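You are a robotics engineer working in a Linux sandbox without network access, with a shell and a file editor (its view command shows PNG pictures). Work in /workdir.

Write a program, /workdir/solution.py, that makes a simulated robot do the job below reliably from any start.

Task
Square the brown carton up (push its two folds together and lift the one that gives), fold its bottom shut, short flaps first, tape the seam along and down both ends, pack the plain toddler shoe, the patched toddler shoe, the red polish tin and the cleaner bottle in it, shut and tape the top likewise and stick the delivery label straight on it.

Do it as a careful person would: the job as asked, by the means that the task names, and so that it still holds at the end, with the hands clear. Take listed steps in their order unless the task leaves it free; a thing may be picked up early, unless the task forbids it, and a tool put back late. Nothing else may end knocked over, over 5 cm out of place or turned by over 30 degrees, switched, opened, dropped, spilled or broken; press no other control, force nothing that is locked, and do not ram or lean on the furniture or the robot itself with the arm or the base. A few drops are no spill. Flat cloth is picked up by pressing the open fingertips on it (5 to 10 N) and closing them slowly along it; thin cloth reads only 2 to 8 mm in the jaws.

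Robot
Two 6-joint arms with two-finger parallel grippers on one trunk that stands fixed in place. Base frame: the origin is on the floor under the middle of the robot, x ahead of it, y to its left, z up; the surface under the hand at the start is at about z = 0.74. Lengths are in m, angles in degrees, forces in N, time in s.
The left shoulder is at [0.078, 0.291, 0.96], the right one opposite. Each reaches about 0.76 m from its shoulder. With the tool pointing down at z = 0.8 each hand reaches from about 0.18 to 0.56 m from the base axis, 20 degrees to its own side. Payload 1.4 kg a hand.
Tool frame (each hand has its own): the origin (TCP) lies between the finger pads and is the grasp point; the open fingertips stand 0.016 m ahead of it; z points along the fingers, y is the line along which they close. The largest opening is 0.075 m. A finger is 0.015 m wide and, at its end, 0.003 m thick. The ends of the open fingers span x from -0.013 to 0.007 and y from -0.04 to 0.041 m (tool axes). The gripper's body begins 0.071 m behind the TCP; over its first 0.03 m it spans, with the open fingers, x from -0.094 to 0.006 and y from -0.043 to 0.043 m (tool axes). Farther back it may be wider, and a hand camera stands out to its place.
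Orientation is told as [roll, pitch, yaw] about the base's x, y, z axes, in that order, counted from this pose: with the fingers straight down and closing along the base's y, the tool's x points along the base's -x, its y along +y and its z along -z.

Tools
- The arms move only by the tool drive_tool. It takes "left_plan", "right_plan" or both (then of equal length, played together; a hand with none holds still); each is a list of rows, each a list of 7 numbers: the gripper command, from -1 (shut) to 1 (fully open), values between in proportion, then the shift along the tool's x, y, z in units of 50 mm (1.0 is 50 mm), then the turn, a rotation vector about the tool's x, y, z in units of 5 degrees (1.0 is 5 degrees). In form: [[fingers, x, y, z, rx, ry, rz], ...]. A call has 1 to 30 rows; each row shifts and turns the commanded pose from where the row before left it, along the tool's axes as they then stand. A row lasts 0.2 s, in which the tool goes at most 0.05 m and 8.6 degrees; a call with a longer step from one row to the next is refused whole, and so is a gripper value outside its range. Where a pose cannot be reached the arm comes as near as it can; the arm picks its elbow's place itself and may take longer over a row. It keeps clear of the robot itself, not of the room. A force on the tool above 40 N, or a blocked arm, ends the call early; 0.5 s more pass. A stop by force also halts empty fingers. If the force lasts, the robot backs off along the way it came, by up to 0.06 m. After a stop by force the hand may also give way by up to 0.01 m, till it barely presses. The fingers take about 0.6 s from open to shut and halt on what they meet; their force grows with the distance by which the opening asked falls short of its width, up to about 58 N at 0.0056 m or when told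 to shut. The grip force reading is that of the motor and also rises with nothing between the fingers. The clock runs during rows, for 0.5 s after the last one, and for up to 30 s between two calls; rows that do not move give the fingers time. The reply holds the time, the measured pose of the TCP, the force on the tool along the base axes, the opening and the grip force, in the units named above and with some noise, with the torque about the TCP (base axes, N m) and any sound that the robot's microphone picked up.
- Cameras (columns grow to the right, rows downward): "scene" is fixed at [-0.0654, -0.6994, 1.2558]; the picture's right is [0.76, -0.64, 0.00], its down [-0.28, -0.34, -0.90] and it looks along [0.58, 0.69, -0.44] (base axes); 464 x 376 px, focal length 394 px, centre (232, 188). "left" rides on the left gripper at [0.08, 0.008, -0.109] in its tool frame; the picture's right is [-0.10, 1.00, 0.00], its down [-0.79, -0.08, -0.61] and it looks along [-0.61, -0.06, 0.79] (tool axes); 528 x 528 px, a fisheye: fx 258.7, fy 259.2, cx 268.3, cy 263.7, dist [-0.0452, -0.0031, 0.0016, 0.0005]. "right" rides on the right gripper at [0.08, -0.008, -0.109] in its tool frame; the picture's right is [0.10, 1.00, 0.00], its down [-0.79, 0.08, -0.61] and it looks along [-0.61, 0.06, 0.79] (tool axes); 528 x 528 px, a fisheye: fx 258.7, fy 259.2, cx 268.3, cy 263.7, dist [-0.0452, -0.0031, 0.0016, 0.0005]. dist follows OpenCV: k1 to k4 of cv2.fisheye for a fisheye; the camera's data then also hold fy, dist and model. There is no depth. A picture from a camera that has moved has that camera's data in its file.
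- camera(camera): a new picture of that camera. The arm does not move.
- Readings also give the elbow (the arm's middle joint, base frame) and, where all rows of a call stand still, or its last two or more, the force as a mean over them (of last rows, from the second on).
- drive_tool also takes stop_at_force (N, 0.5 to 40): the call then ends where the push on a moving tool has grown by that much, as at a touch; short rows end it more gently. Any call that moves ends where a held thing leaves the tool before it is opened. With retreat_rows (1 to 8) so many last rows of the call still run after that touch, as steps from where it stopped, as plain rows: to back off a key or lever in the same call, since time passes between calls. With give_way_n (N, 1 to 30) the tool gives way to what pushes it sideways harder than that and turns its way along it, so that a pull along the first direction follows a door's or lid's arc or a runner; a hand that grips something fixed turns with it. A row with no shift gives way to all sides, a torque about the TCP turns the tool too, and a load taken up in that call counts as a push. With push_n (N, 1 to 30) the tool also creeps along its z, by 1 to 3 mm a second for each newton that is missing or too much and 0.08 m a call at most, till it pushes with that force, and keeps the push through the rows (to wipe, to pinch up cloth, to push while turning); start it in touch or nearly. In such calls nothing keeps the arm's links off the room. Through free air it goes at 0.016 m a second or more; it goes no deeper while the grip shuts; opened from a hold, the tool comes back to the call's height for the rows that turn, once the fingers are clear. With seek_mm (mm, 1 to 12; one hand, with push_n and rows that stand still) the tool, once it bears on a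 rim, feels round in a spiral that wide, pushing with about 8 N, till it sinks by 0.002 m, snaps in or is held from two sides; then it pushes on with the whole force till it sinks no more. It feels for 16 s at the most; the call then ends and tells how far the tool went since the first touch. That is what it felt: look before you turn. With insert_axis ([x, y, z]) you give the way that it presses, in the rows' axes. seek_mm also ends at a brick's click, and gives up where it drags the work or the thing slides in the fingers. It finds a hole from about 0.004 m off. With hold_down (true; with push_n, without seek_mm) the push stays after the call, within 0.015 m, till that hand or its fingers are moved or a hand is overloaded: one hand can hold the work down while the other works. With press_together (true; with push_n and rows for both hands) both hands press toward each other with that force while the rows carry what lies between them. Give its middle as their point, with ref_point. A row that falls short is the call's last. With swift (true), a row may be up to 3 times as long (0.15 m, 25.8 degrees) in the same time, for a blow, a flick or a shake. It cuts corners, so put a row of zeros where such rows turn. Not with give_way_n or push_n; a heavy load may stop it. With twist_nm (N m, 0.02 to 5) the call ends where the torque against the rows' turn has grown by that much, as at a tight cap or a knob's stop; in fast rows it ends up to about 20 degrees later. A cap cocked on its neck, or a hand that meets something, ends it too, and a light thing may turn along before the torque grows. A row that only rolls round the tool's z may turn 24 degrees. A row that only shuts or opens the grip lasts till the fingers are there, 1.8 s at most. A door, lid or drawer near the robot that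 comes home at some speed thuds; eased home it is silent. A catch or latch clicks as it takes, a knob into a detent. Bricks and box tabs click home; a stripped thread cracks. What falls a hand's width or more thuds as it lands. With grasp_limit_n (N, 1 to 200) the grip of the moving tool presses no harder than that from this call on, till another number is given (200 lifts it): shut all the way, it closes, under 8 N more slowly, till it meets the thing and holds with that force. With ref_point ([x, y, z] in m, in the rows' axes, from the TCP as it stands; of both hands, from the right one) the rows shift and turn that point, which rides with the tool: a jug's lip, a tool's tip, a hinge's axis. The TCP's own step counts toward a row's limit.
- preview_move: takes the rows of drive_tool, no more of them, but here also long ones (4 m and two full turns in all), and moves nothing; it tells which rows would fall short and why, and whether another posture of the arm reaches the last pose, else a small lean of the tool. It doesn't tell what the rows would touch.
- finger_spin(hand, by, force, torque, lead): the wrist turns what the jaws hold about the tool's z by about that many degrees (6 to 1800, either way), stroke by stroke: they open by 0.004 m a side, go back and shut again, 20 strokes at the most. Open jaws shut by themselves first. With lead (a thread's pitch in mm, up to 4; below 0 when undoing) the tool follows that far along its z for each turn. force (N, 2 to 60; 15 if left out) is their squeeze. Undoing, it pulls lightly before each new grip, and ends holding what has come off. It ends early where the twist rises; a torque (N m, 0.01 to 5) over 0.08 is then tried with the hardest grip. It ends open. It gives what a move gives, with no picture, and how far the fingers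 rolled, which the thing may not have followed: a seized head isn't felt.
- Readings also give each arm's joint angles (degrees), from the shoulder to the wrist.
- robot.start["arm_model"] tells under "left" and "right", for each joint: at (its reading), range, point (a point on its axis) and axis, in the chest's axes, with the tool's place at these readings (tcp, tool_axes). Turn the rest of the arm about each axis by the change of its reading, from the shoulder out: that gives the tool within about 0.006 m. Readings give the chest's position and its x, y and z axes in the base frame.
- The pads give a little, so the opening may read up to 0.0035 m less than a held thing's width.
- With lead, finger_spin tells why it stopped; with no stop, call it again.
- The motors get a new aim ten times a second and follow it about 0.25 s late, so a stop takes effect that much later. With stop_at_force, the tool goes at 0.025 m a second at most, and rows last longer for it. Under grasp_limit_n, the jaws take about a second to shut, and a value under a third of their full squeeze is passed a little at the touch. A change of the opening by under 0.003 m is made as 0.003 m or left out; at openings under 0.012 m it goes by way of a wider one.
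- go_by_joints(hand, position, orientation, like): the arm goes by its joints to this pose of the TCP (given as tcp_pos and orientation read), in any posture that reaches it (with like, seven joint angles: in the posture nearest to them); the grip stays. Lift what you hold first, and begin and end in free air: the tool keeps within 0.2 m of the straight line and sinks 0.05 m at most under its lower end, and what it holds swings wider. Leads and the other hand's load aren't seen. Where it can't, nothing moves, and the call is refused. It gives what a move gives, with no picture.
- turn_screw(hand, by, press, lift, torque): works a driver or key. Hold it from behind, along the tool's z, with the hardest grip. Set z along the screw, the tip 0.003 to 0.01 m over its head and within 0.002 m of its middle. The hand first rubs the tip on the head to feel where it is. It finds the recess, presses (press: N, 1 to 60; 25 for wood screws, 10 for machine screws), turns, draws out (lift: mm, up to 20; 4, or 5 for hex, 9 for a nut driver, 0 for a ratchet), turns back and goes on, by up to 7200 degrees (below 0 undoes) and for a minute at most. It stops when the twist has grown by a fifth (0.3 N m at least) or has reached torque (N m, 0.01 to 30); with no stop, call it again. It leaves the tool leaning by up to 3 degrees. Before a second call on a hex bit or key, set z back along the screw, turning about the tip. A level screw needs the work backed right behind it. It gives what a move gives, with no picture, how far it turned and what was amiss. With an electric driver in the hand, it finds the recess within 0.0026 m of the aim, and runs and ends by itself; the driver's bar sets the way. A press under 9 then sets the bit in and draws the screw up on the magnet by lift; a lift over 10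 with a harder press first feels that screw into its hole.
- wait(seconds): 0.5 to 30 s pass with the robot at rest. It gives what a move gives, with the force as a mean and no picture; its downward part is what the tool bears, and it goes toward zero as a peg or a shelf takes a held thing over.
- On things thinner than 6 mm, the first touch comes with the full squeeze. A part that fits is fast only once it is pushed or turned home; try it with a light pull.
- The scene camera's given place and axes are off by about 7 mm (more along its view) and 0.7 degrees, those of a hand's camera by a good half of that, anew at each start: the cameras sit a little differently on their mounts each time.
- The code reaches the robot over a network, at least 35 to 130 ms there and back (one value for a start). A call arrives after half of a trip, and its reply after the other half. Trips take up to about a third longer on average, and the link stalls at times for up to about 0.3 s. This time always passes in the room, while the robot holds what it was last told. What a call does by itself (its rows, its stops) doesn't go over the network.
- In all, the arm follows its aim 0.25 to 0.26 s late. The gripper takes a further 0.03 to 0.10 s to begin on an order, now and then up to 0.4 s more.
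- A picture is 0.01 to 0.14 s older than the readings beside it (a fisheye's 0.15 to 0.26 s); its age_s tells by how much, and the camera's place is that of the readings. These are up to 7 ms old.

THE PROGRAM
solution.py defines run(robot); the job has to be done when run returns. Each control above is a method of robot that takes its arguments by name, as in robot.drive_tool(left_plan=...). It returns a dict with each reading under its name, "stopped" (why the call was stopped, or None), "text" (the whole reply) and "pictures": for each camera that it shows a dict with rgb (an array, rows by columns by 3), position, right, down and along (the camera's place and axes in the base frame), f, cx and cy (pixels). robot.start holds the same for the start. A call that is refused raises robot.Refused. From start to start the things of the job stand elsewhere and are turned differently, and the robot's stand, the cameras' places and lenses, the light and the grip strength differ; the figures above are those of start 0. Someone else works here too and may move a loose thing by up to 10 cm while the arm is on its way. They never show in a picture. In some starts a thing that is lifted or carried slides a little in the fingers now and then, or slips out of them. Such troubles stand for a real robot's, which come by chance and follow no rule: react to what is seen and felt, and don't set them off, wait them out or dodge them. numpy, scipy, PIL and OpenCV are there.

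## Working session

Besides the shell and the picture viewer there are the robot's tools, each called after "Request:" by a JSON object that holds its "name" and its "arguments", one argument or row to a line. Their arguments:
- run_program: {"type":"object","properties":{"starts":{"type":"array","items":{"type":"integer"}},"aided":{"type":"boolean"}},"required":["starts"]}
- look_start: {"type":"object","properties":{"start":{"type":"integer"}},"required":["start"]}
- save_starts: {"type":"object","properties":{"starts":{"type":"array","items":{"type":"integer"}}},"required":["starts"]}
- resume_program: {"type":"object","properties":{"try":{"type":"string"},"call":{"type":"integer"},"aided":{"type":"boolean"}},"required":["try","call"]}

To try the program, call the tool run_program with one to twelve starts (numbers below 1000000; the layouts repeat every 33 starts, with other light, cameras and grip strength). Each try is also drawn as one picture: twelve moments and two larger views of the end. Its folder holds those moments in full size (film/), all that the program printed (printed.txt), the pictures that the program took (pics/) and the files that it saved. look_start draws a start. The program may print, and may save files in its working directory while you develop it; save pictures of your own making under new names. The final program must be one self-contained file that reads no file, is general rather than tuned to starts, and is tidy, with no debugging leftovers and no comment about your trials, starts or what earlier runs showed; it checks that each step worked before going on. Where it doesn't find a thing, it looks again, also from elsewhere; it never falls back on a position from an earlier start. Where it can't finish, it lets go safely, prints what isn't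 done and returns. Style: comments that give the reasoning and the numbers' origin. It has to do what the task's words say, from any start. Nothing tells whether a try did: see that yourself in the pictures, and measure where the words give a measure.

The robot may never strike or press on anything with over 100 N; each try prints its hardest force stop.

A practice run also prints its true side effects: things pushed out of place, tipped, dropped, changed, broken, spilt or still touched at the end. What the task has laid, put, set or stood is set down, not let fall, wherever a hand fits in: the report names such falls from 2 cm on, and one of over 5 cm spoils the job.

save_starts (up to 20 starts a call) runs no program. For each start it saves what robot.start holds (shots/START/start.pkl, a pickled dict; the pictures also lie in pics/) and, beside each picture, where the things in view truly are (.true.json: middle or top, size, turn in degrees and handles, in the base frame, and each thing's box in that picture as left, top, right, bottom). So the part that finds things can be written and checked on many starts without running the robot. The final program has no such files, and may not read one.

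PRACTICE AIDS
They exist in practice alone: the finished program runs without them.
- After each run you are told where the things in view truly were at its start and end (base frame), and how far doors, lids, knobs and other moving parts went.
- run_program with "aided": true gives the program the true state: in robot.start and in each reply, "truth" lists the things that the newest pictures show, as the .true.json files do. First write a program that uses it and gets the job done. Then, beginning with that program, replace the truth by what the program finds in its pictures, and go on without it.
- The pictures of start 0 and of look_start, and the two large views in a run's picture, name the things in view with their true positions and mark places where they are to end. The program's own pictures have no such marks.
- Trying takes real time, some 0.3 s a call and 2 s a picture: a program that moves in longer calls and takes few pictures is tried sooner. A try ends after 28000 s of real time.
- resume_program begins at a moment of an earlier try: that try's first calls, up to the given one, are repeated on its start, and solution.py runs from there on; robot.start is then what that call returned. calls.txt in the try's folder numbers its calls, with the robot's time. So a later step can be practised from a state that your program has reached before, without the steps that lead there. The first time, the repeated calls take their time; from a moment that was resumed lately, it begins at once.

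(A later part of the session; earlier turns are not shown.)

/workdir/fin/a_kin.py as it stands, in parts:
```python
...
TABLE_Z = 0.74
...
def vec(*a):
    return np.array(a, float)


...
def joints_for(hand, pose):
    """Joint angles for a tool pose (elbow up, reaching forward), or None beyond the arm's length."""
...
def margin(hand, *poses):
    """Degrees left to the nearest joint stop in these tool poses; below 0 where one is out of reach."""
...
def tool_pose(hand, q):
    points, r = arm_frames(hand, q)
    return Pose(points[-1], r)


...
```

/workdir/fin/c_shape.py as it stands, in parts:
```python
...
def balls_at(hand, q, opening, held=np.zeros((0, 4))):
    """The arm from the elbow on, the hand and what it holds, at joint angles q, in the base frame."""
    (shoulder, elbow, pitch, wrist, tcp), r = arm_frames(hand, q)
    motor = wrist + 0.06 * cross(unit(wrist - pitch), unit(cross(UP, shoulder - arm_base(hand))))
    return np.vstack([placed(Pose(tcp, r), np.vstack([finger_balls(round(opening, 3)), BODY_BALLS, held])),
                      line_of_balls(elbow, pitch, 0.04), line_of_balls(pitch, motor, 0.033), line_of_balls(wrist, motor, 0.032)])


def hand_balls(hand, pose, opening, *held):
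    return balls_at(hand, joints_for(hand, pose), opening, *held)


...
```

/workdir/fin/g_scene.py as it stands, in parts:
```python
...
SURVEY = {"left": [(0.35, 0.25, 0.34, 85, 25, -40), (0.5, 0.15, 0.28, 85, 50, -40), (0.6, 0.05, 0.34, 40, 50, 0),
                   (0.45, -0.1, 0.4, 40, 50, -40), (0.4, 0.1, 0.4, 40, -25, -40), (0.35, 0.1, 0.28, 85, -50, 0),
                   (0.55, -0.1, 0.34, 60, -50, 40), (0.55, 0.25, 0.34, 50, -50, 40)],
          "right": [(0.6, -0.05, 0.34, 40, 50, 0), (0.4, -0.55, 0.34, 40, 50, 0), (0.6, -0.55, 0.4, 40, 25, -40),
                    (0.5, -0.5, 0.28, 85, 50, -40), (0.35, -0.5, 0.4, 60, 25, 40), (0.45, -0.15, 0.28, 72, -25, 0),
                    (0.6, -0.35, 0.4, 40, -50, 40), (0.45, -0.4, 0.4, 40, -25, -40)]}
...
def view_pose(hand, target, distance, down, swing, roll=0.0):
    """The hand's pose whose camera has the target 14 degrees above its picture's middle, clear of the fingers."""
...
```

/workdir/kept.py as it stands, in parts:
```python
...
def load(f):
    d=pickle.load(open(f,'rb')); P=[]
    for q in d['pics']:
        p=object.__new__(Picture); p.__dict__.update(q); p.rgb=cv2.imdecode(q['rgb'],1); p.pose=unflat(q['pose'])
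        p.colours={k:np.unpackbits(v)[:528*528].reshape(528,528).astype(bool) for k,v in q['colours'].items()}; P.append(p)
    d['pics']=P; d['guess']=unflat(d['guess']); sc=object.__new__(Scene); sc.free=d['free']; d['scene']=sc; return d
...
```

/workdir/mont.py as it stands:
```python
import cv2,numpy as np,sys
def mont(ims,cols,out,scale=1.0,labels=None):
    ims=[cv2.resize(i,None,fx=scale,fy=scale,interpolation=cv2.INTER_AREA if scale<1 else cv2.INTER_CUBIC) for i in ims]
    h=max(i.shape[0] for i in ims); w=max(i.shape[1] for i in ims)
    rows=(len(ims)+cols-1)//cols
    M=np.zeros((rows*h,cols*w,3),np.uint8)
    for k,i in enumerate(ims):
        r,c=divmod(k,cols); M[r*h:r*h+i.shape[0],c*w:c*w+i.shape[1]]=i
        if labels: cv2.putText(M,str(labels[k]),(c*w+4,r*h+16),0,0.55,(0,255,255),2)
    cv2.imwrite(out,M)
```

```bash
cd /workdir && cat fin/j_seal.py fin/k_job.py; cat go.py dev/spy.py dry.py lg.sh
```

```text
def on_flap(hinge, inward, r, angle, radius, gap, corner, push):
    """The hand with axes r and a fingertip's corner on the outer face of a flap that is folded in by an angle."""
    c, s = cs(angle)
    out = UP * s - inward * c
    return tipped(hinge + radius * (UP * c + inward * s) + (0.004 + gap) * out, r, corner).pressing(-push * out)


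def flap_angle(rig, hand, corner, hinge, inward):
    """The angle of the flap under the fingertip."""
    arm = rig.pose(hand).at(corner) - hinge
    return math.degrees(math.atan2(arm @ inward, arm[2])) + 3


def fold_short(scene):
    """Both short flaps at once, so that the pushes cancel. They spring back by 60 degrees, so they are taken to 150."""
    rig, carton = scene.rig, scene.carton
    box = carton.frame()
    inward = {h: -SIDE[h] * box.r[:, 0] for h in HANDS}
    hinge = {h: box.at((LONG * SIDE[h], -0.008, carton.below + WALL - 0.004)) for h in HANDS}

    def finger(h, skew, angle, push=0.0):
        # The ramp of the fingers bears down on the flap's edge: a level push would shear the carton flat.
        lean = np.interp(angle, (0, 15, 30, 60, 90, 120, 135, 150, 165), (12, 14, 18, 27, 30, 27, 23, 17, 8))
        ahead = np.interp(angle, (30, 60, 90, 150), (40, 33, 24, 18))
        along = -(UP * cs(ahead)[0] + box.r[:, 1] * cs(ahead)[1]) * cs(lean)[0] + inward[h] * cs(lean)[1]
        corner = RAMP_END + (EDGE_END - RAMP_END) * np.interp(angle, (100, 125), (0, 1))
        return on_flap(hinge[h], inward[h], tool_axes(along, -inward[h]) @ rot_z(skew), angle, np.interp(angle, (90, 120), (0.064, 0.058)),
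                       np.interp(angle, (0, 15, 30), (0.01, 0.006, 0)), corner, push)

    def fold(*steps, speed=0.03):
        rig.move(speed=speed, rest=2, **{h: [finger(h, skew[h], *step) for step in steps] for h in HANDS})
        angles = [flap_angle(rig, h, EDGE_END, hinge[h], inward[h]) for h in HANDS]
        watch(np.round(angles))  # dev
        return np.mean(angles)

    skew = {h: best((0, 10, 20, 30, -10), lambda k: 0.3 + margin(h, *(finger(h, k, a) for a in (0, 60, 90, 150))) / 16, "reach the short flaps")
            for h in HANDS}
    rig.fingers(left=0, right=0)
    rig.approach(**{h: finger(h, skew[h], 0).shifted(-0.03 * inward[h] + 0.01 * UP) for h in HANDS})
    rig.settle(*HANDS)
    for steps in (((0, 0), (15, 0), (30, 1)), ((45, 2),), ((60, 3),), ((75, 3), (90, 3)), ((105, 3), (120, 3)), ((135, 3), (145, 3))):
        aim, reached = steps[-1][0], fold(*steps)
        if reached < aim - 20:
            raise Trouble("the short flaps jam")
    while reached < 147.5 and aim < 160:
        aim += np.clip(149 - reached, 2, 6)
        reached = fold((aim, 3))
    rig.wait(15)  # the creases creep, which is worth another 10 degrees
    fold(*((angle,) for angle in (135, 120, 105, 90, 70)), speed=0.06)
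    rig.move(speed=0.06, **{h: finger(h, skew[h], 45).shifted(0.065 * UP - 0.05 * inward[h]) for h in HANDS})
    scene.set_carton(Carton(carton.place, False, carton.lower, HALF_SHUT))
    rig.park("left")
    scene.locate_carton("right")
    if reached < 140:
        raise Trouble("the short flaps have not gone in")


def holding(box, top, up=0.0, push=0.0):
    """The open left hand across the seam, a finger on each long flap."""
    return (box @ tipped(vec(0.015, 0, top + up), leaning(180, 48), EDGE_END)).pressing(-push * UP)


def fold_long(scene):
    """Folds both long flaps down and leaves the left hand holding them, for they would spring back by 45 degrees.

    The two pushes lie in one line and the right hand is open, with two points on its flap: else the carton spins.
    """
    rig, carton = scene.rig, scene.carton
    box, top = carton.frame(), carton.below + WALL + 0.002
    s, f = box.r[:, 0], box.r[:, 1]
    axes = {"left": box.r @ rot(vec(1, 0, 0), 12) @ leaning(180, 56), "right": box.r @ leaning(-90, 46)}
    corner = {"left": EDGE_END, "right": RAMP_END}

    def hinge(h, angle):
        return box.at((np.interp(angle, (60, 90), (0, 0.015 if h == "left" else -0.03)), -SHORT * SIDE[h], top - 0.002))

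    def finger(h, angle, push=0.0, gap=0.0):
        return on_flap(hinge(h, angle), f * SIDE[h], axes[h], angle, 0.064, np.interp(angle, (0, 30, 90), (0.004, 0.001, -0.002)) + gap, corner[h], push)

    log("   long margins", {h: [round(margin(h, finger(h, a))) for a in (0, 45, 90)] for h in HANDS})
    rig.fingers(left=0, right=0.07)
    rig.approach(**{h: finger(h, 0, gap=0.03) for h in HANDS})
    rig.move(speed=0.08, **{h: finger(h, 0, gap=0.012) for h in HANDS})
    rig.settle(*HANDS)
    for steps in (((0, 0), (4, 2), (15, 5), (30, 6)), ((45, 6), (60, 6)), ((75, 6), (90, 7))):
        rig.move(speed=0.03, rest=2, **{h: [finger(h, *step) for step in steps] for h in HANDS})
        angles = [flap_angle(rig, h, corner[h], hinge(h, 90), f * SIDE[h]) for h in HANDS]
        log("   angles", np.round(angles))
    if min(angles) < 75:
        raise Trouble("the long flaps have not gone down")
    rig.grip["right"] = -1.0
    rig.move(speed=0.04, right=finger("right", 90, 7).shifted(-0.03 * s))
    for share in (0, 0.33, 0.66, 1):  # one left finger stays on its flap while the other crosses the seam
        rig.grip["left"] = 0.062 * share / 0.0375 - 1
        rig.move(speed=0.05, left=holding(box, top, 0.003, 4).shifted(-0.031 * (1 - share) * f))
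    rig.move(speed=0.04, rest=2, left=holding(box, top, 0, 16))
    rig.move(speed=0.06, right=finger("right", 90, gap=0.03).shifted(-0.04 * s))
    scene.hold = box
    scene.set_carton(Carton(carton.place, False, carton.lower, SHUT))
    scene.locate_carton("right")


def tape(scene):
    """One stroke of the gun: up the right end, along the seam, down the left end, and a tilt that cuts the tape.

    The tape sticks under 4 N or more, with a rip for each 2 cm; the carton slides at a third of what holds it down.
    The corners are felt for: there the soft wrist lets the roller swing round the edge.
    """
    rig, box, top = scene.rig, scene.carton.frame(), scene.carton.height() - 0.0005
    grip = take(scene, "right", "gun", lambda at: GUN_WORK)
    s, end = box.r[:, 0], OUTSIDE[0] + ROLLER_RADIUS

    def gun(along, up, slope, ahead=0.0, down=0.0):
        """The roller's place from the top's middle, the handle's slope over the way ahead, and the push."""
        nose, back = -(s * cs(slope)[0] + UP * cs(slope)[1]), UP * cs(slope)[0] - s * cs(slope)[1]
        frame = tipped(box.at((along, 0, top + up)), np.column_stack([nose, back, cross(nose, back)]), ROLLER)
        return (frame @ grip.pose).pressing(ahead * s - down * UP)

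    def roll(*steps):
        rig.move(speed=0.025, spin=15, rest=1, right=[gun(*step) for step in steps])
        at = box.local((rig.pose("right") @ grip.pose.inverse()).at(ROLLER)) - top * UP
        log("   R", np.round(np.multiply(steps[-1][:2], 1000)).astype(int).tolist(), steps[-1][2:], "->", np.round(1000 * at).astype(int).tolist(), dict(rig.heard))
        return at[0], at[2]

    def aside(up, push=0.0):
        """The shut left fingers on the far flap, beside the gun's track: they keep the carton from sliding."""
        return (box @ tipped(vec(0.06, -0.06, top + up), leaning(135, 64) @ rot_z(-30), EDGE_END)).pressing(-push * UP)

    rig.travel("right", gun(-end - 0.035, -0.05, 102), speed=0.15)
    rig.settle("right")
    rig.move(left=holding(scene.hold, top, 0, 25))
    rig.heard.clear()
    near, up = roll((-end, -0.05, 102), (-end, -0.05, 102, 2.5))
    roll((near, -0.05, 102, 6))
    roll((near, -0.024, 102, 6, -1))
    for rise in np.arange(-0.018, 0.03, 0.005):
        along, lid = roll((near, rise, 102, 5, -1))
        if along > near + 0.018:
            break
    near_leg = rig.heard["rip"]
    along, lid = roll((near + 0.02, lid, 100, 0.5, 8), (near + 0.03, lid, 97, 1, 9), (near + 0.045, lid, 92, 1, 9))
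    log(true_box(box))
    # The roller keeps the flaps shut now, and the left hand gets out of its way.
    rig.move(speed=0.06, left=[holding(scene.hold, top, 0, 6), holding(scene.hold, top, 0.025)])
    rig.fingers(left=0)
    rig.move(speed=0.06, left=[aside(0.025), aside(0), aside(0, 20)])
    far = near + 2 * end
    along, lid = roll((-0.05, lid, 78, 1, 9), (0.03, lid, 62, 1, 9), (far - 0.045, lid, 48, 1, 8))
    for beyond in np.arange(-0.035, 0.04, 0.005):
        along, up = roll((far + beyond, lid, 45, 1, 7))
        if up < lid - 0.006:
            break
    seam, low = rig.heard["rip"] - near_leg, lid - 0.064
    far, up = roll((along, lid - 0.018, 38), (along, lid - 0.02, 36, -2))
    roll((far, lid - 0.02, 35, -6.5))
    roll((far, low, 35, -6.5, 1))
    whole = min(near_leg, rig.heard["rip"] - near_leg - seam) >= 2 and seam >= 10 and not rig.heard["snap"]
    roll((far, low, 42, -5), (far, low, 54, -5))  # the blade meets the tape at 50 degrees
    roll((far, low, 50), (far + 0.037, low + 0.005, 50))
    log("   tape", near_leg, seam, dict(rig.heard), whole, true_box(box))
    rig.move(speed=0.06, left=[aside(0), aside(0.03)])
    rig.park("left")
    set_down(scene, "right", scene.rest)
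    if not whole:
        raise Trouble("the strip of tape is not whole")


def label_axes(pitch, skew, side):
    """In the label's frame: jaws above and below it, pointing along it and down by `pitch`, the camera to one side."""
    return rot(vec(0, 1, 0), pitch) @ rot_z(skew) @ tool_axes(vec(1, 0, 0), vec(0, side, 0))


def stick_label(scene):
    """The left hand draws the label by its free end and lays it on the near flap; the right one presses it on."""
    rig = scene.rig
    rig.park("left")
    carton = scene.locate_carton("right")
    goal = carton.frame() @ Pose((0, 0.043, carton.height()), rot_z(180))
    end = vec(-0.039, 0, 0)  # the fingertips' place on the label, 18 mm in from its end
    laying = ((-0.036, 0.1, 15), (-0.032, 0.06, 14), (-0.034, 0.04, 14), (-0.038, 0.025, 16), (-0.039, 0.015, 22))

    def drawing(feeder, pitch, skew, side):
        pinch = tipped(end + 0.075 * UP, label_axes(pitch, skew, side))
        return [feeder @ pinch.shifted(vec(x, 0, z)) for x, z in ((-0.04, 0), (0, 0), (-0.02, 0.005), (-0.05, 0.015), (-0.1, 0.06))]

    def laid(x, up, pitch):
        return goal @ tipped(vec(x, 0, up), label_axes(pitch, *how[1:]))

    def presser(x, y, up=0.0, push=0.0):
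        return (goal @ tipped(vec(x, y, up), leaning(132, 36), EDGE_END)).pressing(-push * UP)

    def merit(option):
        lay = [goal @ tipped(vec(x, 0, up), label_axes(pitch, *option[1:])) for x, up, pitch in laying]
        return min(rig.ease("left", drawing(feeder, *option), 0.024, "label"), margin("left", *lay) / 8)

    rig.park("right")
    feeder = scene.locate("label", "left")
    rig.fingers(left=0.024, right=0)
    for _ in range(4):
        how = best(itertools.product((22, 30, 38, 46), (0, -10, 10, -20, 20, -30, 30), (1, -1)), merit, "reach the label")
        rig.travel("left", drawing(feeder, *how)[0])
        rig.settle("left")
        was, feeder = feeder, scene.locate("label", "left", [scene.look("left")])
        if np.linalg.norm(drawing(feeder, *how)[0].p - rig.goal["left"].p) < 0.012:
            feeder = was
            break
    way = drawing(feeder, *how)
    rig.move(speed=0.04, left=way[1])
    rig.settle("left")
    rig.fingers(rows=6, left=0)
    rig.move(speed=0.04, left=way[2:])
    rig.load["left"] = Load(placed(tipped(end, label_axes(0, *how[1:])).inverse(), block_balls(Pose((0, 0, 0)), (0.057, 0.038, 0.015))))
    rig.travel("left", laid(*laying[0]), speed=0.15)
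    rig.settle("left")
    rig.move(speed=0.03, rest=2, left=[laid(*step) for step in laying[1:]])
    rig.load["left"] = NO_LOAD
    rig.travel("right", presser(0.045, 0, 0.03))
    rig.move(speed=0.04, right=[presser(0.045, 0), presser(0.045, 0, 0, 6), presser(0.02, 0, 0, 6)])
    rig.fingers(left=0.016)
    rig.move(speed=0.04, left=[laid(-0.07, 0.015, 22), laid(-0.13, 0.04, 22)])
    rig.move(speed=0.05, right=[presser(0.02, 0), presser(0.02, 0, 0.02)])
    rig.park("left")
    for x, y in itertools.product((0.045, 0.0, -0.025, -0.047), (0, 0.027, -0.027)):  # dabs: a stroke would drag the carton along
        rig.move(speed=0.06, right=[presser(x, y, 0.02), presser(x, y), presser(x, y, 0, 6), presser(x, y), presser(x, y, 0.02)])
    log("   label", peek("label", goal))


def put_gun_back(scene):
    if np.linalg.norm(level(*scene.places["gun"]).p - scene.home.p) > 0.01 or abs(wrap(scene.places["gun"][2] - heading(scene.home.r[:, 0]))) > 5:
        scene.rig.park("left")
        carry(scene, "right", "gun", list(places_near(scene.home, 0.01, 0.01, (0, -8, 8))))


# Each step: what it does, the function and its further arguments, and how many steps to go back if it fails.
STEPS = (("look round", (Scene.survey,), 0),
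         ("put the tape gun aside", (put_gun_aside,), 0),
         ("put the goods aside", (put_goods_aside,), 0),
         ("slide the flat carton into reach", (slide_flat,), 0),
         ("square the carton up", (square_up,), 1),
         ("stand it bottom up", (stand_up, FIRST_STAND), 0),
         ("fold the short bottom flaps", (fold_short,), 0),
         ("bring it between the hands", (shift, SEALING), 0),
         ("fold the long bottom flaps", (fold_long,), 0),
         ("tape the bottom", (tape,), 1),
         ("tip the carton over", (tip_over,), 0),
         ("stand it upright", (stand_up, PACKING), 0),
         *((f"pack the {name}", (pack, name), 0) for name in GOODS),
         ("bring the carton between the hands", (shift, SEALING), 0),
         ("fold the short top flaps", (fold_short,), 0),
         ("set it straight again", (shift, SEALING), 0),
         ("fold the long top flaps", (fold_long,), 0),
         ("tape the top", (tape,), 1),
         ("stick the label on", (stick_label,), 0),
         ("put the tape gun back", (put_gun_back,), 0),
         ("take the hands away", (lambda scene: scene.rig.park(*HANDS),), 0))


def let_go(scene):
    """After a setback: puts down what is held, draws the hands back and parks them."""
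    rig = scene.rig
    for h in HANDS:
        rig.load[h] = rig.load[h] if scene.held[h] else NO_LOAD
    if not any(scene.held.values()):
        rig.fingers(**{h: max(rig.opening(h) + 0.012, 0.02) for h in HANDS})
    rig.move(speed=0.05, **{h: clear_of(rig.pose(h), 0.03) for h in HANDS})
    rig.park(*HANDS)


def run(robot):
    robot = spied(robot)  # dev
    scene, done, setbacks = Scene(Rig(robot)), 0, collections.Counter()
    done = resumed(scene)  # dev
    while done < len(STEPS):
        what, (step, *arguments), back = STEPS[done]
        if checkpoint(scene, done): return  # dev
        try:
            step(scene, *arguments)
            done += 1
        except (Trouble, robot.Refused) as trouble:
            print(f"Trying to {what}: {trouble}")
            if halted(scene, trouble): return  # dev
            setbacks[done] += 1
            let_go(scene)
            if setbacks[done] > 2:
                print("Not done:", "; ".join(what for what, _, _ in STEPS[done:]))
                return
            done -= back
# go.py [run call] [until=N] [halt=0] [dry=0] [end=file]: build the development program, and dry-run it when it resumes
import sys,glob,pickle,subprocess
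opt=dict(a.split('=') for a in sys.argv[1:] if '=' in a); pos=[a for a in sys.argv[1:] if '=' not in a]; R=None
if pos:
    run=sorted(glob.glob('runs/'+pos[0]+'*'))[0]; S=pickle.load(open(run+'/states.pkl','rb'))
    R=[v for v in S.values() if v[1]==int(pos[1])][int(opt.get('nth',0))]; print(run,'call',R[0])
src=''.join(open(f).read() for f in sorted(glob.glob('fin/[a-z]_*.py')))+open('dev/spy.py').read()
if 'end' in opt: src+=open(opt['end']).read()
src+='UNTIL = %s\nHALT = %s\nRESUME = %r\n'%(opt.get('until',-1),opt.get('halt',1),R)
open('solution.py','w').write(src); compile(src,'solution.py','exec')
if R and opt.get('dry','1')=='1': subprocess.run('python3 dry.py',shell=True)


# ---- development only ----
import pickle, zlib, time, traceback
np.set_printoptions(precision=4, suppress=True, linewidth=200)
LOG = open("log.txt", "w"); STATES = {}; SPY = None
def log(*a): print(*a, file=LOG, flush=True)
def flat(x):
    n = type(x).__name__
    if n in ("Load", "Grip"): return {"__nt": n, "v": [flat(v) for v in x]}
    if n in ("Pose", "Arm", "Carton", "Rig", "Scene"): return {"__cls": n, "v": {k: flat(v) for k, v in x.__dict__.items() if k not in ("robot", "reply", "heard")}}
    if isinstance(x, dict): return {k: flat(v) for k, v in x.items()}
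    if isinstance(x, (list, tuple)): return type(x)(flat(v) for v in x)
    return x
def unflat(x):
    if isinstance(x, dict) and "__nt" in x: return globals()[x["__nt"]](*[unflat(v) for v in x["v"]])
    if isinstance(x, dict) and "__cls" in x:
        o = object.__new__(globals()[x["__cls"]]); o.__dict__.update(unflat(x["v"])); return o
    if isinstance(x, dict): return {k: unflat(v) for k, v in x.items()}
    if isinstance(x, (list, tuple)): return type(x)(unflat(v) for v in x)
    return x
class Spy:
    def __init__(s, robot):
        s.robot, s.start, s.Refused, s.n, s.truth, s.now, s.rig, s.said = robot, robot.start, robot.Refused, 0, {}, {}, None, ""
        s.note(robot.start)
    def note(s, r):
        if r.get("truth"): s.now = {t["name"].replace("brown carton ", ""): t for t in r["truth"]}; s.truth.update(s.now)
    def angles(s):
        return " ".join("%s=%.0f" % ("".join(w[:2] if i == 0 else w[0] for i, w in enumerate(n.split())), t["now"]) for n, t in sorted(s.now.items()) if "now" in t and abs(t["now"]) > 3 and n not in ("back wall", "right wall"))
    def __getattr__(s, name):
        def call(**k):
            r = getattr(s.robot, name)(**k); s.n += 1; s.note(r)
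            if name == "camera":
                log("#%d cam %s" % (s.n, k["camera"]), s.angles() if s.angles() != s.said else ""); s.said = s.angles()
            elif name != "wait":
                t = "#%d" % s.n
                for h in HANDS:
                    if h + "_plan" in k and s.rig:
                        t += " %s%s F%s o%.0f e%s" % (h[0].upper(), np.round(1000 * np.array(r[h + "_tcp_pos"])).astype(int).tolist(), np.round(r[h + "_ft_force"]).astype(int).tolist(), r[h + "_opening"] * 1000,
                                                      np.round((r[h + "_tcp_pos"] - s.rig.aim[h].p) * 1000).astype(int).tolist())
                extra = [l for l in r["text"].split("\n") if not l.startswith(("clock", "left_", "right_", "chest", "left joints", "right joints", "truth"))]
                log(t.replace(", ", ","), *["!" + e[:150] for e in extra if e])
            return r
        return call
def spied(robot):
    global SPY
    SPY = Spy(robot)
    if RESUME: SPY.start = dict(SPY.start, pictures={h: dict(rgb=0, right=[1,0,0], down=[0,1,0], along=[0,0,1], position=[0,0,0], f=1, fy=1, cx=1, cy=1, dist=[0]) for h in HANDS})
    return SPY
def resumed(scene):
    rig = scene.rig; done = 0
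    if RESUME:
        SPY.n, done, blob = RESUME; old = unflat(pickle.loads(zlib.decompress(blob)))
        fresh = dict(rig.blocks); rig.__dict__.update(old.__dict__.pop("rig").__dict__); scene.__dict__.update(old.__dict__); rig.blocks.update(fresh)
    SPY.rig = rig; SPY.scene = scene; SPY.first = done
    return done
def checkpoint(scene, done):
    log("== %d %s  call %d t%.0f cpu%.0f" % (done, STEPS[done][0], SPY.n, scene.rig.reply["clock"], time.process_time()))
    STATES[SPY.n] = (SPY.n, done, zlib.compress(pickle.dumps(flat(scene)))); pickle.dump(STATES, open("states.pkl", "wb"))
    if done == UNTIL and "dev_end" in globals(): dev_end(scene)
    return done == UNTIL
def halted(scene, trouble):
    log("TROUBLE", trouble, "|", " < ".join(f.name for f in traceback.extract_tb(trouble.__traceback__)[:0:-1] if f.name[0] != "<"))
    if HALT and not DRY:
        for c in ("scene", "left", "right"): SPY.camera(camera=c)
    return HALT
TRUE = {"plain shoe": "plain toddler shoe", "patched shoe": "patched toddler shoe", "tin": "red polish tin", "bottle": "cleaner bottle", "label": "delivery label"}
def true_place(name):
    T = SPY.now
    if name in TRUE and TRUE[name] in T: t = T[TRUE[name]]; return vec(*t["centre"][:2], t["yaw"] + 90), t["centre"][2], t.get("tilt", 0)
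    if name == "gun" and "red tape gun" in T: t = T["red tape gun"]; return vec(*t["handles"][0][:2], t["yaw"]), t["handles"][0][2], t.get("tilt", 0)
    if name == "carton" and "brown carton" in T:
        t = T["brown carton"]; e = vec(*cs(t["yaw"])); return vec(*(t["centre"][:2] + 0.085 * e), t["yaw"]), 0, 0
    if name == "box" and "brown carton" in T and "back wall" in T:
        return vec(*(np.add(T["brown carton"]["centre"], T["back wall"]["centre"]) / 2)[:2], T["brown carton"]["yaw"]), 0, 0
def compare(name, x):
    if x is None: return None
    x = x.place if name == "box" else x; t = true_place(name); out = "%.3f %.3f %.0f" % tuple(x)
    if t is None: return out
    d = x - t[0]; turn = 0 if name in ("tin", "bottle") else (d[2] + 90) % 180 - 90 if name == "box" else wrap(d[2])
    return out + " off %.0f %.0f %.0f" % (*d[:2] * 1000, turn) + (" tilt %s" % t[2] if t[2] > 3 else "")
def peek(name, frame):
    if not SPY.truth or DRY: return ""
    SPY.camera(camera="right"); t = true_place(name)
    return name if t is None else "%s %s turn %.0f tilt %s" % (name, np.round(1000 * frame.local((*t[0][:2], t[1]))), wrap(t[0][2] - heading(frame.r[:, 0])), t[2])
DRY = False
def watch(*what):
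    if not SPY.truth or DRY: return
    SPY.camera(camera="scene"); t = SPY.now.get("brown carton")
    if t: log("   watch", *what, np.round(1000 * np.array(t["centre"])).astype(int).tolist(), "y%.0f t%s" % (t["yaw"], t.get("tilt", 0)))
def keep(name, pictures, guess, x):
    if DRY or not KEEP: return
    pics = [dict(rgb=cv2.imencode(".png", p.rgb)[1], pose=flat(p.pose), f=p.f, c=p.c, angles=p.angles, radii=p.radii, colours={k: np.packbits(v) for k, v in p.colours.items()}) for p in pictures]
    pickle.dump(dict(name=name, pics=pics, guess=flat(guess), x=x, truth=SPY.now, free=SPY.scene.free), open("fit_%03d_%s.pkl" % (SPY.n, name.replace(" ", "_")), "wb"))
KEEP = True
def felt(rig, hand):
    q, load = rig.joints(hand), rig.load[hand]
    lag = joints_for(hand, rig.aim[hand]) - q - give_under(hand, q, load.middle, load.weight * UP) - rig.trim[hand]
    G = np.array([give_under(hand, q, load.point, e) for e in np.eye(3)]).T
    W = vec(0.1, 0.1, 0.1, 1, 1, 1) * JOINT_STIFFNESS
    return np.linalg.lstsq(G * W[:, None], lag * W, rcond=None)[0]
def true_box(box):
    if not SPY.truth or DRY: return ""
    SPY.camera(camera="scene"); t = SPY.now.get("brown carton")
    return "" if not t else "wall %s y%.0f t%s" % (np.round(1000 * box.local(t["centre"])).astype(int).tolist(), wrap(t["yaw"] - heading(box.r[:, 0])), t.get("tilt"))
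# dry run of solution.py against an ideal robot, with the perception taken out: dry.py [state files or run dirs]
import pickle,sys,os,glob,time,numpy as np
src=open('/workdir/solution.py').read(); start0=pickle.load(open('/workdir/shots/0/start.pkl','rb'))
for m in ("the fingertips have slipped off a fold","the folds do not give"): src=src.replace('raise Trouble("%s")'%m,'pass')
def one(R,tag,full=True):
    os.makedirs('/tmp/dry/'+tag,exist_ok=True); os.chdir('/tmp/dry/'+tag); t0=time.time()
    ns={}; exec(compile(src,'/workdir/solution.py','exec'),ns); g=type('G',(),{})(); g.__dict__=ns
    if R: ns['RESUME']=R
    ns['DRY']=ns['HALT']=True; ns['print']=lambda *a,**k: (print(*a,**k) if k else None); ns.pop('dev_end',None)
    old=g.unflat(pickle.loads(g.zlib.decompress(ns['RESUME'][2])))
    class Fake:
        class Refused(Exception): pass
        def __init__(s): s.r=dict(start0,text='',stopped=None,truth=None); s.P=dict(old.rig.aim); s.show(); s.start=s.r
        def show(s):
            for h in g.HANDS: s.r[h+'_tcp_pos']=s.P[h].p; s.r[h+'_orientation']=g.to_rpy(s.P[h].r)
            return s.r
        def camera(s,**k): return s.r
        def wait(s,**k): return s.r
        def go_by_joints(s,**k): return s.r
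        def drive_tool(s,**k):
            s.r=dict(s.r)
            for h in g.HANDS:
                for row in k.get(h+'_plan',[]):
                    row=np.array(row); assert np.linalg.norm(row[1:4])<=1 and np.linalg.norm(row[4:])<=8.6/5,row
                    s.P[h]=s.P[h]@g.Pose(row[1:4]*0.05,g.Rotation.from_rotvec(np.radians(row[4:]*5)).as_matrix()); s.r[h+'_opening']=(row[0]+1)*0.0375
            return s.show()
    g.Scene.look=lambda s,h: None; g.Scene.search=lambda s,n,p: s.put(n,s.places[n]) or True; g.Scene.fit_carton=lambda s,p,c,*a,**k: (c,1.0)
    ns['check_grip']=ns['check_flap']=lambda *a: None; ns['feel_table']=lambda *a: 0.0
    exec(open('/workdir/dev/drypatch.py').read(),ns)
    cmd=g.Rig._command; over={}
    def command(s,h,goal):
        q=s.arms[h].readings(goal)
        if q is not None:
            o=max(np.max(g.JOINT_LO-q),np.max(q-g.JOINT_HI))
            if o>0: k=list(ns['STATES'].values())[-1][1]; over[k,h[0]]=max(over.get((k,h[0]),0),round(o,1))
        return cmd(s,h,goal)
    g.Rig._command=command
    play=g.Rig._play; near={}
    def _play(s,aims,o):
        r=play(s,aims,o); gap=g.gap_between(*[s.balls(h) for h in g.HANDS])
        if gap<0.012: k=list(ns['STATES'].values())[-1][1]; near[k]=min(near.get(k,99),round(1000*gap))
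        return r
    g.Rig._play=_play
    try: g.run(Fake())
    except Exception: import traceback; traceback.print_exc(limit=-3)
    L=open('log.txt').read().split('\n'); step='';low=[]
    for l in L:
        if l.startswith('=='): step=l.split()[1]
        if l.startswith('   best') and float(l.split()[-1])<0.5: low.append(step+':'+l[8:])
        if l.startswith('TROUBLE'): low.append(step+':'+l)
    print(tag,'dry to step',step,'%.0fs'%(time.time()-t0),'over',' '.join('%d%s:%g'%(*k,v) for k,v in over.items()),'near',near,'|'.join(low),flush=True)
if __name__=='__main__':
    if len(sys.argv)==1: one(None,'resume')
    for f in sys.argv[1:]:
        f=os.path.join('/workdir',f); S=pickle.load(open(f if f.endswith('.pkl') else f+'/states.pkl','rb'))
        one([v for v in S.values() if v[1]==1][0],os.path.basename(f).replace('.pkl',''))
#!/bin/bash
# lg.sh [run] [first step] [last step]: compact log; A=1 shows every call
r=$(ls -d runs/${1:-}* | tail -n 1); echo $r
awk -v a=${2:-0} -v b=${3:-99} '/^==/{n=$2} n>=a&&n<=b' $r/log.txt | { [ -n "$A" ] && cat || grep -vE '^#[0-9]+( [LR]\[[^!]*| cam [a-z]+ *|)$'; } | sed -E 's/  +/ /g; s/heard: //; s/\b0\././g' | grep -vE "${X:-^zzz}" | cut -c1-${W:-190}
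```

```bash
cd /workdir && ls runs | tail -5; ls runs/087_start7; ls runs/087_start7/pics | tail -8; ./lg.sh 087 21 | tail -12; cat show.py; cat dev/drypatch.py; cat ed.py
```

```text
083_start7
084_start7
085_start7
086_start7
087_start7
calls.txt
film
film.png
fit_211_gun.pkl
fit_216_gun.pkl
fit_267_carton.pkl
fit_283_carton.pkl
fit_299_carton.pkl
fit_303_plain_shoe.pkl
fit_308_plain_shoe.pkl
fit_324_carton.pkl
fit_327_plain_shoe.pkl
fit_332_plain_shoe.pkl
fit_348_carton.pkl
fit_351_patched_shoe.pkl
fit_356_patched_shoe.pkl
fit_370_tin.pkl
fit_375_tin.pkl
fit_391_carton.pkl
fit_394_tin.pkl
fit_399_tin.pkl
fit_413_bottle.pkl
fit_418_bottle.pkl
fit_434_carton.pkl
fit_437_bottle.pkl
fit_442_bottle.pkl
fit_468_carton.pkl
fit_499_carton.pkl
fit_520_carton.pkl
fit_523_gun.pkl
fit_528_gun.pkl
fit_580_carton.pkl
fit_584_label.pkl
fit_589_label.pkl
log.txt
pics
printed.txt
solution.py
states.pkl
646_left.json
646_left.png
652_scene.json
652_scene.png
653_left.json
653_left.png
654_right.json
654_right.png
runs/087_start7
== 21 stick the label on call 574 t1062 cpu11
 carton .423 -.111 130 off 3 6 0 shear 0 q0.97
#584 cam left batf=90 frtf=90 letf=90 lew=92 ritf=92
 search label .431 .254 -16 off 1 2 1 q0.85
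 best reach the label (30, -20, -1) 1
#589 cam left batf=90 frbf=90 frtf=90 letf=90 lew=92 ritf=92
 search label .430 .252 -19 off -0 0 -2 q0.99
#593 L[282,289,876] F[0,-3,2] o0 e[-2,-9,-7] !the left forearm leant on something, up to 38 N !hardest press of base, trunk or arm so far: 33 N !stops so far: 1 !stopped in row 15 (left hand
TROUBLE a move was stopped: stopped in row 15 (left hand): the arm was blocked (forearm on something outside); the commanded pose is now the measured one | _play < move < stick_label
#595 cam left batf=90 frtf=90 letf=90 lew=92 ritf=92
import sys,glob,os
from mont import *
# show.py run [pattern|indices...] 
run=sorted(glob.glob('runs/*'+sys.argv[1]+'*'))[-1] if sys.argv[1]!='-' else max(glob.glob('runs/*'),key=os.path.getmtime)
fs=[f for f in sorted(glob.glob(run+'/pics/*.png')) if not os.path.basename(f).startswith('000')]
a=sys.argv[2:]
cols=int(a[0]) if a else 4; sc=float(a[1]) if len(a)>1 else 0.8
if len(a)>2:
    if a[2] in('scene','left','right'): fs=[f for f in fs if a[2] in f]; a=a[1:]
    if len(a)>2: fs=eval('fs['+a[2]+']') if ':' in a[2] else [fs[int(i)] for i in a[2].split(',')]
print(run,len(fs))
mont([cv2.imread(f) for f in fs],cols,'v/m1.png',sc,[os.path.basename(f)[:-4] for f in fs])

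def sub(f,a,b,n=1):
    f=f if '/' in f else __import__('glob').glob('/workdir/fin/'+f+'_*.py')[0]
    s=open(f).read(); assert s.count(a)>=1,(f,a); assert n==0 or s.count(a)==1,('many',f,a); open(f,'w').write(s.replace(a,b))
def cut(f,a,b,new):
    """replace from the start of a up to (not including) b"""
    f=f if '/' in f else __import__('glob').glob('/workdir/fin/'+f+'_*.py')[0]
    s=open(f).read(); assert s.count(a)==1,(f,a,s.count(a)); i=s.index(a); j=s.index(b,i+1) if b else len(s); open(f,'w').write(s[:i]+new+s[j:])
```

```bash
cd /workdir && cat mont.py; cat > /tmp/m.py <<'E'
import sys; sys.path.insert(0,'/workdir')
from mont import *
fs=['shots/%d/pics/000_scene.png'%s for s in (7,13,20,31,6,0)]
import glob
fs=[glob.glob('shots/%d/pics/*scene.png'%s)[0] for s in (7,13,20,31,6,0)]
mont([cv2.imread(f) for f in fs],3,'v/m1.png',1.0,[f.split('/')[1] for f in fs])
E
rm -f v/m1.png; python3 /tmp/m.py
```

```text
import cv2,numpy as np,sys
def mont(ims,cols,out,scale=1.0,labels=None):
    ims=[cv2.resize(i,None,fx=scale,fy=scale,interpolation=cv2.INTER_AREA if scale<1 else cv2.INTER_CUBIC) for i in ims]
    h=max(i.shape[0] for i in ims); w=max(i.shape[1] for i in ims)
    rows=(len(ims)+cols-1)//cols
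    M=np.zeros((rows*h,cols*w,3),np.uint8)
    for k,i in enumerate(ims):
        r,c=divmod(k,cols); M[r*h:r*h+i.shape[0],c*w:c*w+i.shape[1]]=i
        if labels: cv2.putText(M,str(labels[k]),(c*w+4,r*h+16),0,0.55,(0,255,255),2)
    cv2.imwrite(out,M)
```

View /workdir/v/m1.png

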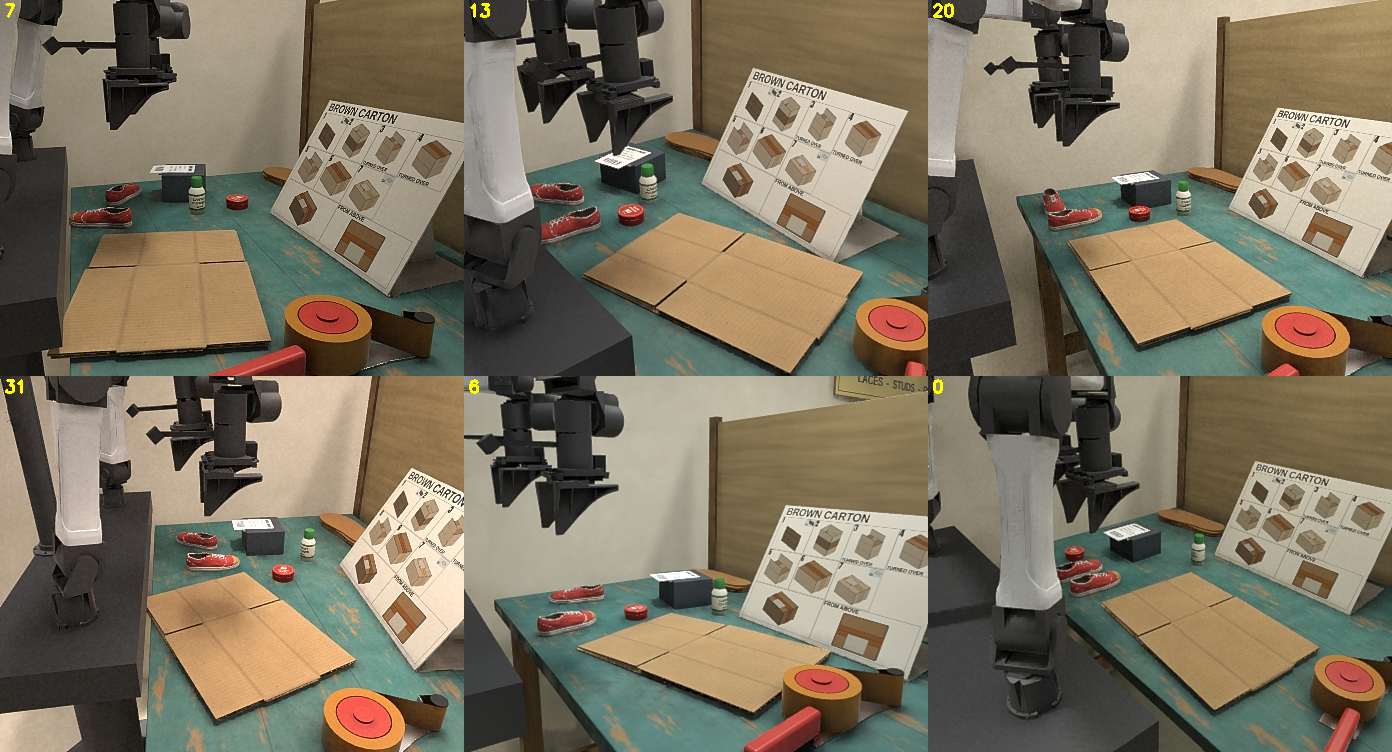

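```bash
cd /workdir && cat > /tmp/n.py <<'E'
import json,glob
for s in (7,13):
    names=set()
    for f in glob.glob('shots/%d/pics/*.true.json'%s):
        T=json.load(open(f))
        T=T if isinstance(T,list) else T.get('things',T)
        for t in T: names.add((t['name'],tuple(round(x,3) for x in t.get('centre',t.get('top',[0])))))
    print(s,sorted(n for n in names if 'flap' not in n[0]))
E
python3 /tmp/n.py; cat off.py | head -30; cat kept.py | head -40
```

```text
7 [('brown carton', (0.341, -0.132, 0.742)), ('brown carton back wall', (0.304, -0.298, 0.752)), ('brown carton inside', (0.292, -0.122, 0.828)), ('brown carton left wall', (0.348, -0.098, 0.749)), ('cleaner bottle', (0.456, 0.102, 0.784)), ('delivery label', (0.43, 0.252, 0.815)), ('label feeder', (0.455, 0.245, 0.777)), ('patched toddler shoe', (0.231, 0.091, 0.761)), ('plain toddler shoe', (0.297, 0.27, 0.761)), ('red polish tin', (0.563, 0.111, 0.752))]
13 [('brown carton', (0.405, -0.21, 0.742)), ('brown carton back wall', (0.451, -0.374, 0.752)), ('brown carton inside', (0.357, -0.224, 0.828)), ('brown carton left wall', (0.396, -0.176, 0.749)), ('cleaner bottle', (0.495, 0.037, 0.784)), ('delivery label', (0.499, 0.145, 0.815)), ('label feeder', (0.524, 0.152, 0.777)), ('patched toddler shoe', (0.286, 0.026, 0.761)), ('plain toddler shoe', (0.334, 0.185, 0.761)), ('red polish tin', (0.417, -0.013, 0.752))]
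import pickle,glob,time,sys
for f in sorted(glob.glob('/workdir/fin/[a-g]_*.py')): exec(compile(open(f).read(),f,'exec'))
np.set_printoptions(precision=3,suppress=True,linewidth=200)
def log(*a): print(*a)
from mont import mont
def survey(s, run='068'):
    out,truth=pickle.load(open(f'runs/{run}_start{s}/survey.pkl','rb')); st=pickle.load(open(f'shots/{s}/start.pkl','rb'))
    return out,truth,st
def calibrated(s):
    out,truth,st=survey(s); S,arms=pickle.load(open(f'v/cal{s}.pkl','rb'))
    D=[st['pictures'][h] for h in HANDS]+[o[1] for i,o in enumerate(out[:18]) if i not in (8,17)]
    shots=[]
    for (h,q,p,r),d in zip(S,D):
        P=Picture(d); P.pose=Pose(p,r); shots.append((h,q,P))
    return shots,arms,None,truth
def prepared(s):
    shots,off,m,T=calibrated(s)
    for h in HANDS:
        t=table_tint([p for hh,q,p in shots if hh==h])
        for hh,q,p in shots:
            if hh==h: sort_colours(p,t,hand_balls(h,off[h].pose(q),.075))
    return shots,off,m,T
def overlay(p,parts,centre,radius,size=260):
    v=View(p,centre,radius,lambda x:1); im=cv2.remap(p.rgb,v.at[...,0],v.at[...,1],cv2.INTER_CUBIC)[:,:,::-1].copy()
    k=size/im.shape[0]; im=cv2.resize(im,(size,size),interpolation=cv2.INTER_CUBIC)
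    for (solids,_),col in zip(parts,[(0,255,255),(255,0,255),(255,255,0)]):
        for c in cv2.findContours(v.outline(solids),cv2.RETR_LIST,cv2.CHAIN_APPROX_NONE)[0]: cv2.polylines(im,[((c+.5)*k-.5).round().astype(np.int32)],True,col,1)
    return im
def truths(T):
    R={}
# kept.py: load fits saved by keep(); draw overlays
import glob,pickle,sys,os
from mont import mont
src=''.join(open(f).read() for f in sorted(glob.glob('/workdir/fin/[a-z]_*.py')))
spy=open('/workdir/dev/spy.py').read().replace('open("log.txt", "w")','open("/dev/null","w")')
exec(src+spy); DRY=True
def load(f):
    d=pickle.load(open(f,'rb')); P=[]
    for q in d['pics']:
        p=object.__new__(Picture); p.__dict__.update(q); p.rgb=cv2.imdecode(q['rgb'],1); p.pose=unflat(q['pose'])
        p.colours={k:np.unpackbits(v)[:528*528].reshape(528,528).astype(bool) for k,v in q['colours'].items()}; P.append(p)
    d['pics']=P; d['guess']=unflat(d['guess']); sc=object.__new__(Scene); sc.free=d['free']; d['scene']=sc; return d
def true_carton(d):
    T=d['truth']; g=d['guess']
    if 'brown carton' not in T: return None
    th=next((T[n]['now'] for n in('left wall','right wall') if n in T),None)
    if th is None and 'back wall' in T: th=180-T['back wall']['now']
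    f=T['brown carton']; c=np.array(f['centre'][:2])
    if 'back wall' in T: mid=(c+T['back wall']['centre'][:2])/2
    else: return None
    return vec(*mid, f['yaw']+180*round((g.place[2]-f['yaw'])/180), 90-th)
def draw(p,parts,col,img=None):
    img=p.rgb[...,::-1].copy() if img is None else img
    for solids,_ in parts:
        for s in solids:
            try: h=spatial.ConvexHull(s,qhull_options='QJ')
            except Exception: continue
            E={tuple(sorted(e)) for t in h.simplices for e in itertools.combinations(t,2)} if len(s)>8 else [(i,j) for i in range(len(s)) for j in range(i) if bin(i^j).count('1')==1]
            for i,j in E: cv2.polylines(img,[np.round(16*p.pixels(np.linspace(s[i],s[j],8))).astype(np.int32)],False,col,1,cv2.LINE_AA,4)
    return img
def classes(p):
    img=np.zeros((528,528,3),np.uint8)
    for k,c in dict(teal=(120,120,0),brown=(40,110,190),red=(0,0,255),green=(0,255,0),white=(255,255,255)).items(): img[p.colours[k]]=c
    img[~p.colours['shown']]=60
    return img
```

```bash
cd /workdir && cat > /tmp/n.py <<'E'
import json,glob,numpy as np
def ray(s,u,v):
    d=json.load(open(glob.glob('shots/%d/pics/*scene.json'%s)[0])); 
    r=np.array(d['along'])+np.array(d['right'])*(u-d['cx'])/d['f']+np.array(d['down'])*(v-d['cy'])/d['f']
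    return np.array(d['position']),r
def tri(L):
    A=0;b=0
    for s,u,v in L:
        p,r=ray(s,u,v); r/=np.linalg.norm(r); M=np.eye(3)-np.outer(r,r); A=A+M; b=b+M@p
    return np.linalg.solve(A,b)
for s,u,v in ((7,67,148),(31,150,116),(20,1003-928,224),(0,1072-928,488-376)):
    p,r=ray(s,u,v); print(s,p.round(2),[(p+r*(z-p[2])/r[2]).round(3) for z in (.86,.88,.90)])
print(tri([(7,67,148),(31,150,116)]))
E
python3 /tmp/n.py
```

```text
7 [ 0.2  -0.92  1.11] [array([0.136, 0.425, 0.86 ]), array([0.141, 0.319, 0.88 ]), array([0.146, 0.214, 0.9  ])]
31 [ 0.23 -0.88  1.24] [array([0.165, 0.358, 0.86 ]), array([0.168, 0.293, 0.88 ]), array([0.172, 0.228, 0.9  ])]
20 [ 0.13 -0.91  1.13] [array([ 0.179, -0.194,  0.86 ]), array([ 0.175, -0.247,  0.88 ]), array([ 0.171, -0.3  ,  0.9  ])]
0 [-0.07 -0.7   1.26] [array([0.626, 0.637, 0.86 ]), array([0.591, 0.57 , 0.88 ]), array([0.556, 0.502, 0.9  ])]
[0.15692417 0.25926644 0.89083459]
```

```bash
cd /workdir && cat > /tmp/n.py <<'E'
import sys; sys.path.insert(0,'/workdir')
from kept import *
for v in SURVEY['left']:
    p=view_pose('left',vec(v[0],v[1],TABLE_Z),*v[2:]); b=hand_balls('left',p,.075); print(v,(b[:,1]+b[:,3]).max().round(3),round(margin('left',p)),joints_for('left',p).round(),(b[:,2]-b[:,3]).min().round(3))
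for v in itertools.product((.55,.6),(.2,.25),(.34,),(50,60),(-25,-35,-50),(40,)):
    p=view_pose('left',vec(v[0],v[1],TABLE_Z),*v[2:]); b=hand_balls('left',p,.075); print(v,(b[:,1]+b[:,3]).max().round(3),round(margin('left',p)),joints_for('left',p).round(),(b[:,2]-b[:,3]).min().round(3))
for q0 in (-10,0,5,10):
    q=vec(q0,-10,75,70,90,0); b=balls_at('left',q,.075); print(q0,(b[:,1]+b[:,3]).max().round(3),tool_pose('left',q).p)
E
python3 /tmp/n.py
```

```text
(0.35, 0.25, 0.34, 85, 25, -40) 0.392 10 [-8. 21. 92. 78. 74. 45.] 0.931
(0.5, 0.15, 0.28, 85, 50, -40) 0.323 15 [ 4. 50. 59. 73. 70. 75.] 0.871
(0.6, 0.05, 0.34, 40, 50, 0) 0.181 8 [ 41.  58.  37.  73. 114.  63.] 0.883
(0.45, -0.1, 0.4, 40, 50, -40) 0.257 19 [ 66.  15. 103.  35. 113.  99.] 0.901
(0.4, 0.1, 0.4, 40, -25, -40) 0.385 26 [ -9.   3. 116.  62.  55. -31.] 0.901
(0.35, 0.1, 0.28, 85, -50, 0) 0.195 8 [ 47.  43.  72.  80. 101. -36.] 0.873
(0.55, -0.1, 0.34, 60, -50, 40) 0.194 10 [ 39.  54.  41.  67.  91. -87.] 0.901
(0.55, 0.25, 0.34, 50, -50, 40) 0.452 27 [ -3.  10. 114.  32.  80. -91.] 0.88
(0.55, 0.2, 0.34, 50, -25, 40) 0.348 47 [ 16.   9. 115.  31.  97. -57.] 0.88
(0.55, 0.2, 0.34, 50, -35, 40) 0.378 47 [ 11.   9. 116.  30.  90. -71.] 0.88
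(0.55, 0.2, 0.34, 50, -50, 40) 0.415 27 [  3.  11. 112.  32.  80. -91.] 0.88
(0.55, 0.2, 0.34, 60, -25, 40) 0.318 36 [ 19.  22.  93.  50. 101. -55.] 0.901
(0.55, 0.2, 0.34, 60, -35, 40) 0.342 38 [ 16.  20.  96.  47.  97. -68.] 0.901
(0.55, 0.2, 0.34, 60, -50, 40) 0.371 31 [ 11.  18.  98.  45.  91. -87.] 0.901
(0.55, 0.25, 0.34, 50, -25, 40) 0.378 48 [ 10.   8. 117.  31.  97. -57.] 0.88
(0.55, 0.25, 0.34, 50, -35, 40) 0.411 47 [  5.   7. 117.  30.  90. -71.] 0.88
(0.55, 0.25, 0.34, 50, -50, 40) 0.452 27 [ -3.  10. 114.  32.  80. -91.] 0.88
(0.55, 0.25, 0.34, 60, -25, 40) 0.353 37 [ 13.  20.  95.  49. 101. -55.] 0.901
(0.55, 0.25, 0.34, 60, -35, 40) 0.379 39 [ 10.  18.  98.  46.  97. -68.] 0.901
(0.55, 0.25, 0.34, 60, -50, 40) 0.411 31 [  5.  17. 100.  45.  91. -87.] 0.901
(0.6, 0.2, 0.34, 50, -25, 40) 0.344 41 [ 14.  19. 102.  34.  96. -57.] 0.88
(0.6, 0.2, 0.34, 50, -35, 40) 0.375 41 [ 10.  19. 103.  33.  90. -71.] 0.88
(0.6, 0.2, 0.34, 50, -50, 40) 0.413 28 [  3.  21.  99.  35.  81. -90.] 0.88
(0.6, 0.2, 0.34, 60, -25, 40) 0.315 28 [ 17.  33.  76.  55. 101. -56.] 0.901
(0.6, 0.2, 0.34, 60, -35, 40) 0.34 30 [ 14.  30.  80.  52.  97. -68.] 0.901
(0.6, 0.2, 0.34, 60, -50, 40) 0.369 31 [ 10.  29.  82.  50.  91. -87.] 0.901
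(0.6, 0.25, 0.34, 50, -25, 40) 0.376 42 [  9.  18. 104.  33.  96. -57.] 0.88
(0.6, 0.25, 0.34, 50, -35, 40) 0.41 42 [  4.  17. 105.  32.  90. -71.] 0.88
(0.6, 0.25, 0.34, 50, -50, 40) 0.451 28 [ -2.  20. 101.  35.  81. -90.] 0.88
(0.6, 0.25, 0.34, 60, -25, 40) 0.351 29 [ 12.  31.  79.  54. 101. -56.] 0.901
(0.6, 0.25, 0.34, 60, -35, 40) 0.377 31 [  9.  29.  83.  51.  97. -68.] 0.901
(0.6, 0.25, 0.34, 60, -50, 40) 0.41 31 [  5.  28.  85.  49.  91. -87.] 0.901
-10 0.419 [0.3649 0.3538 1.1769]
0 0.364 [0.3697 0.3    1.1769]
5 0.342 [0.3685 0.273  1.1769]
10 0.344 [0.3649 0.2462 1.1769]
```

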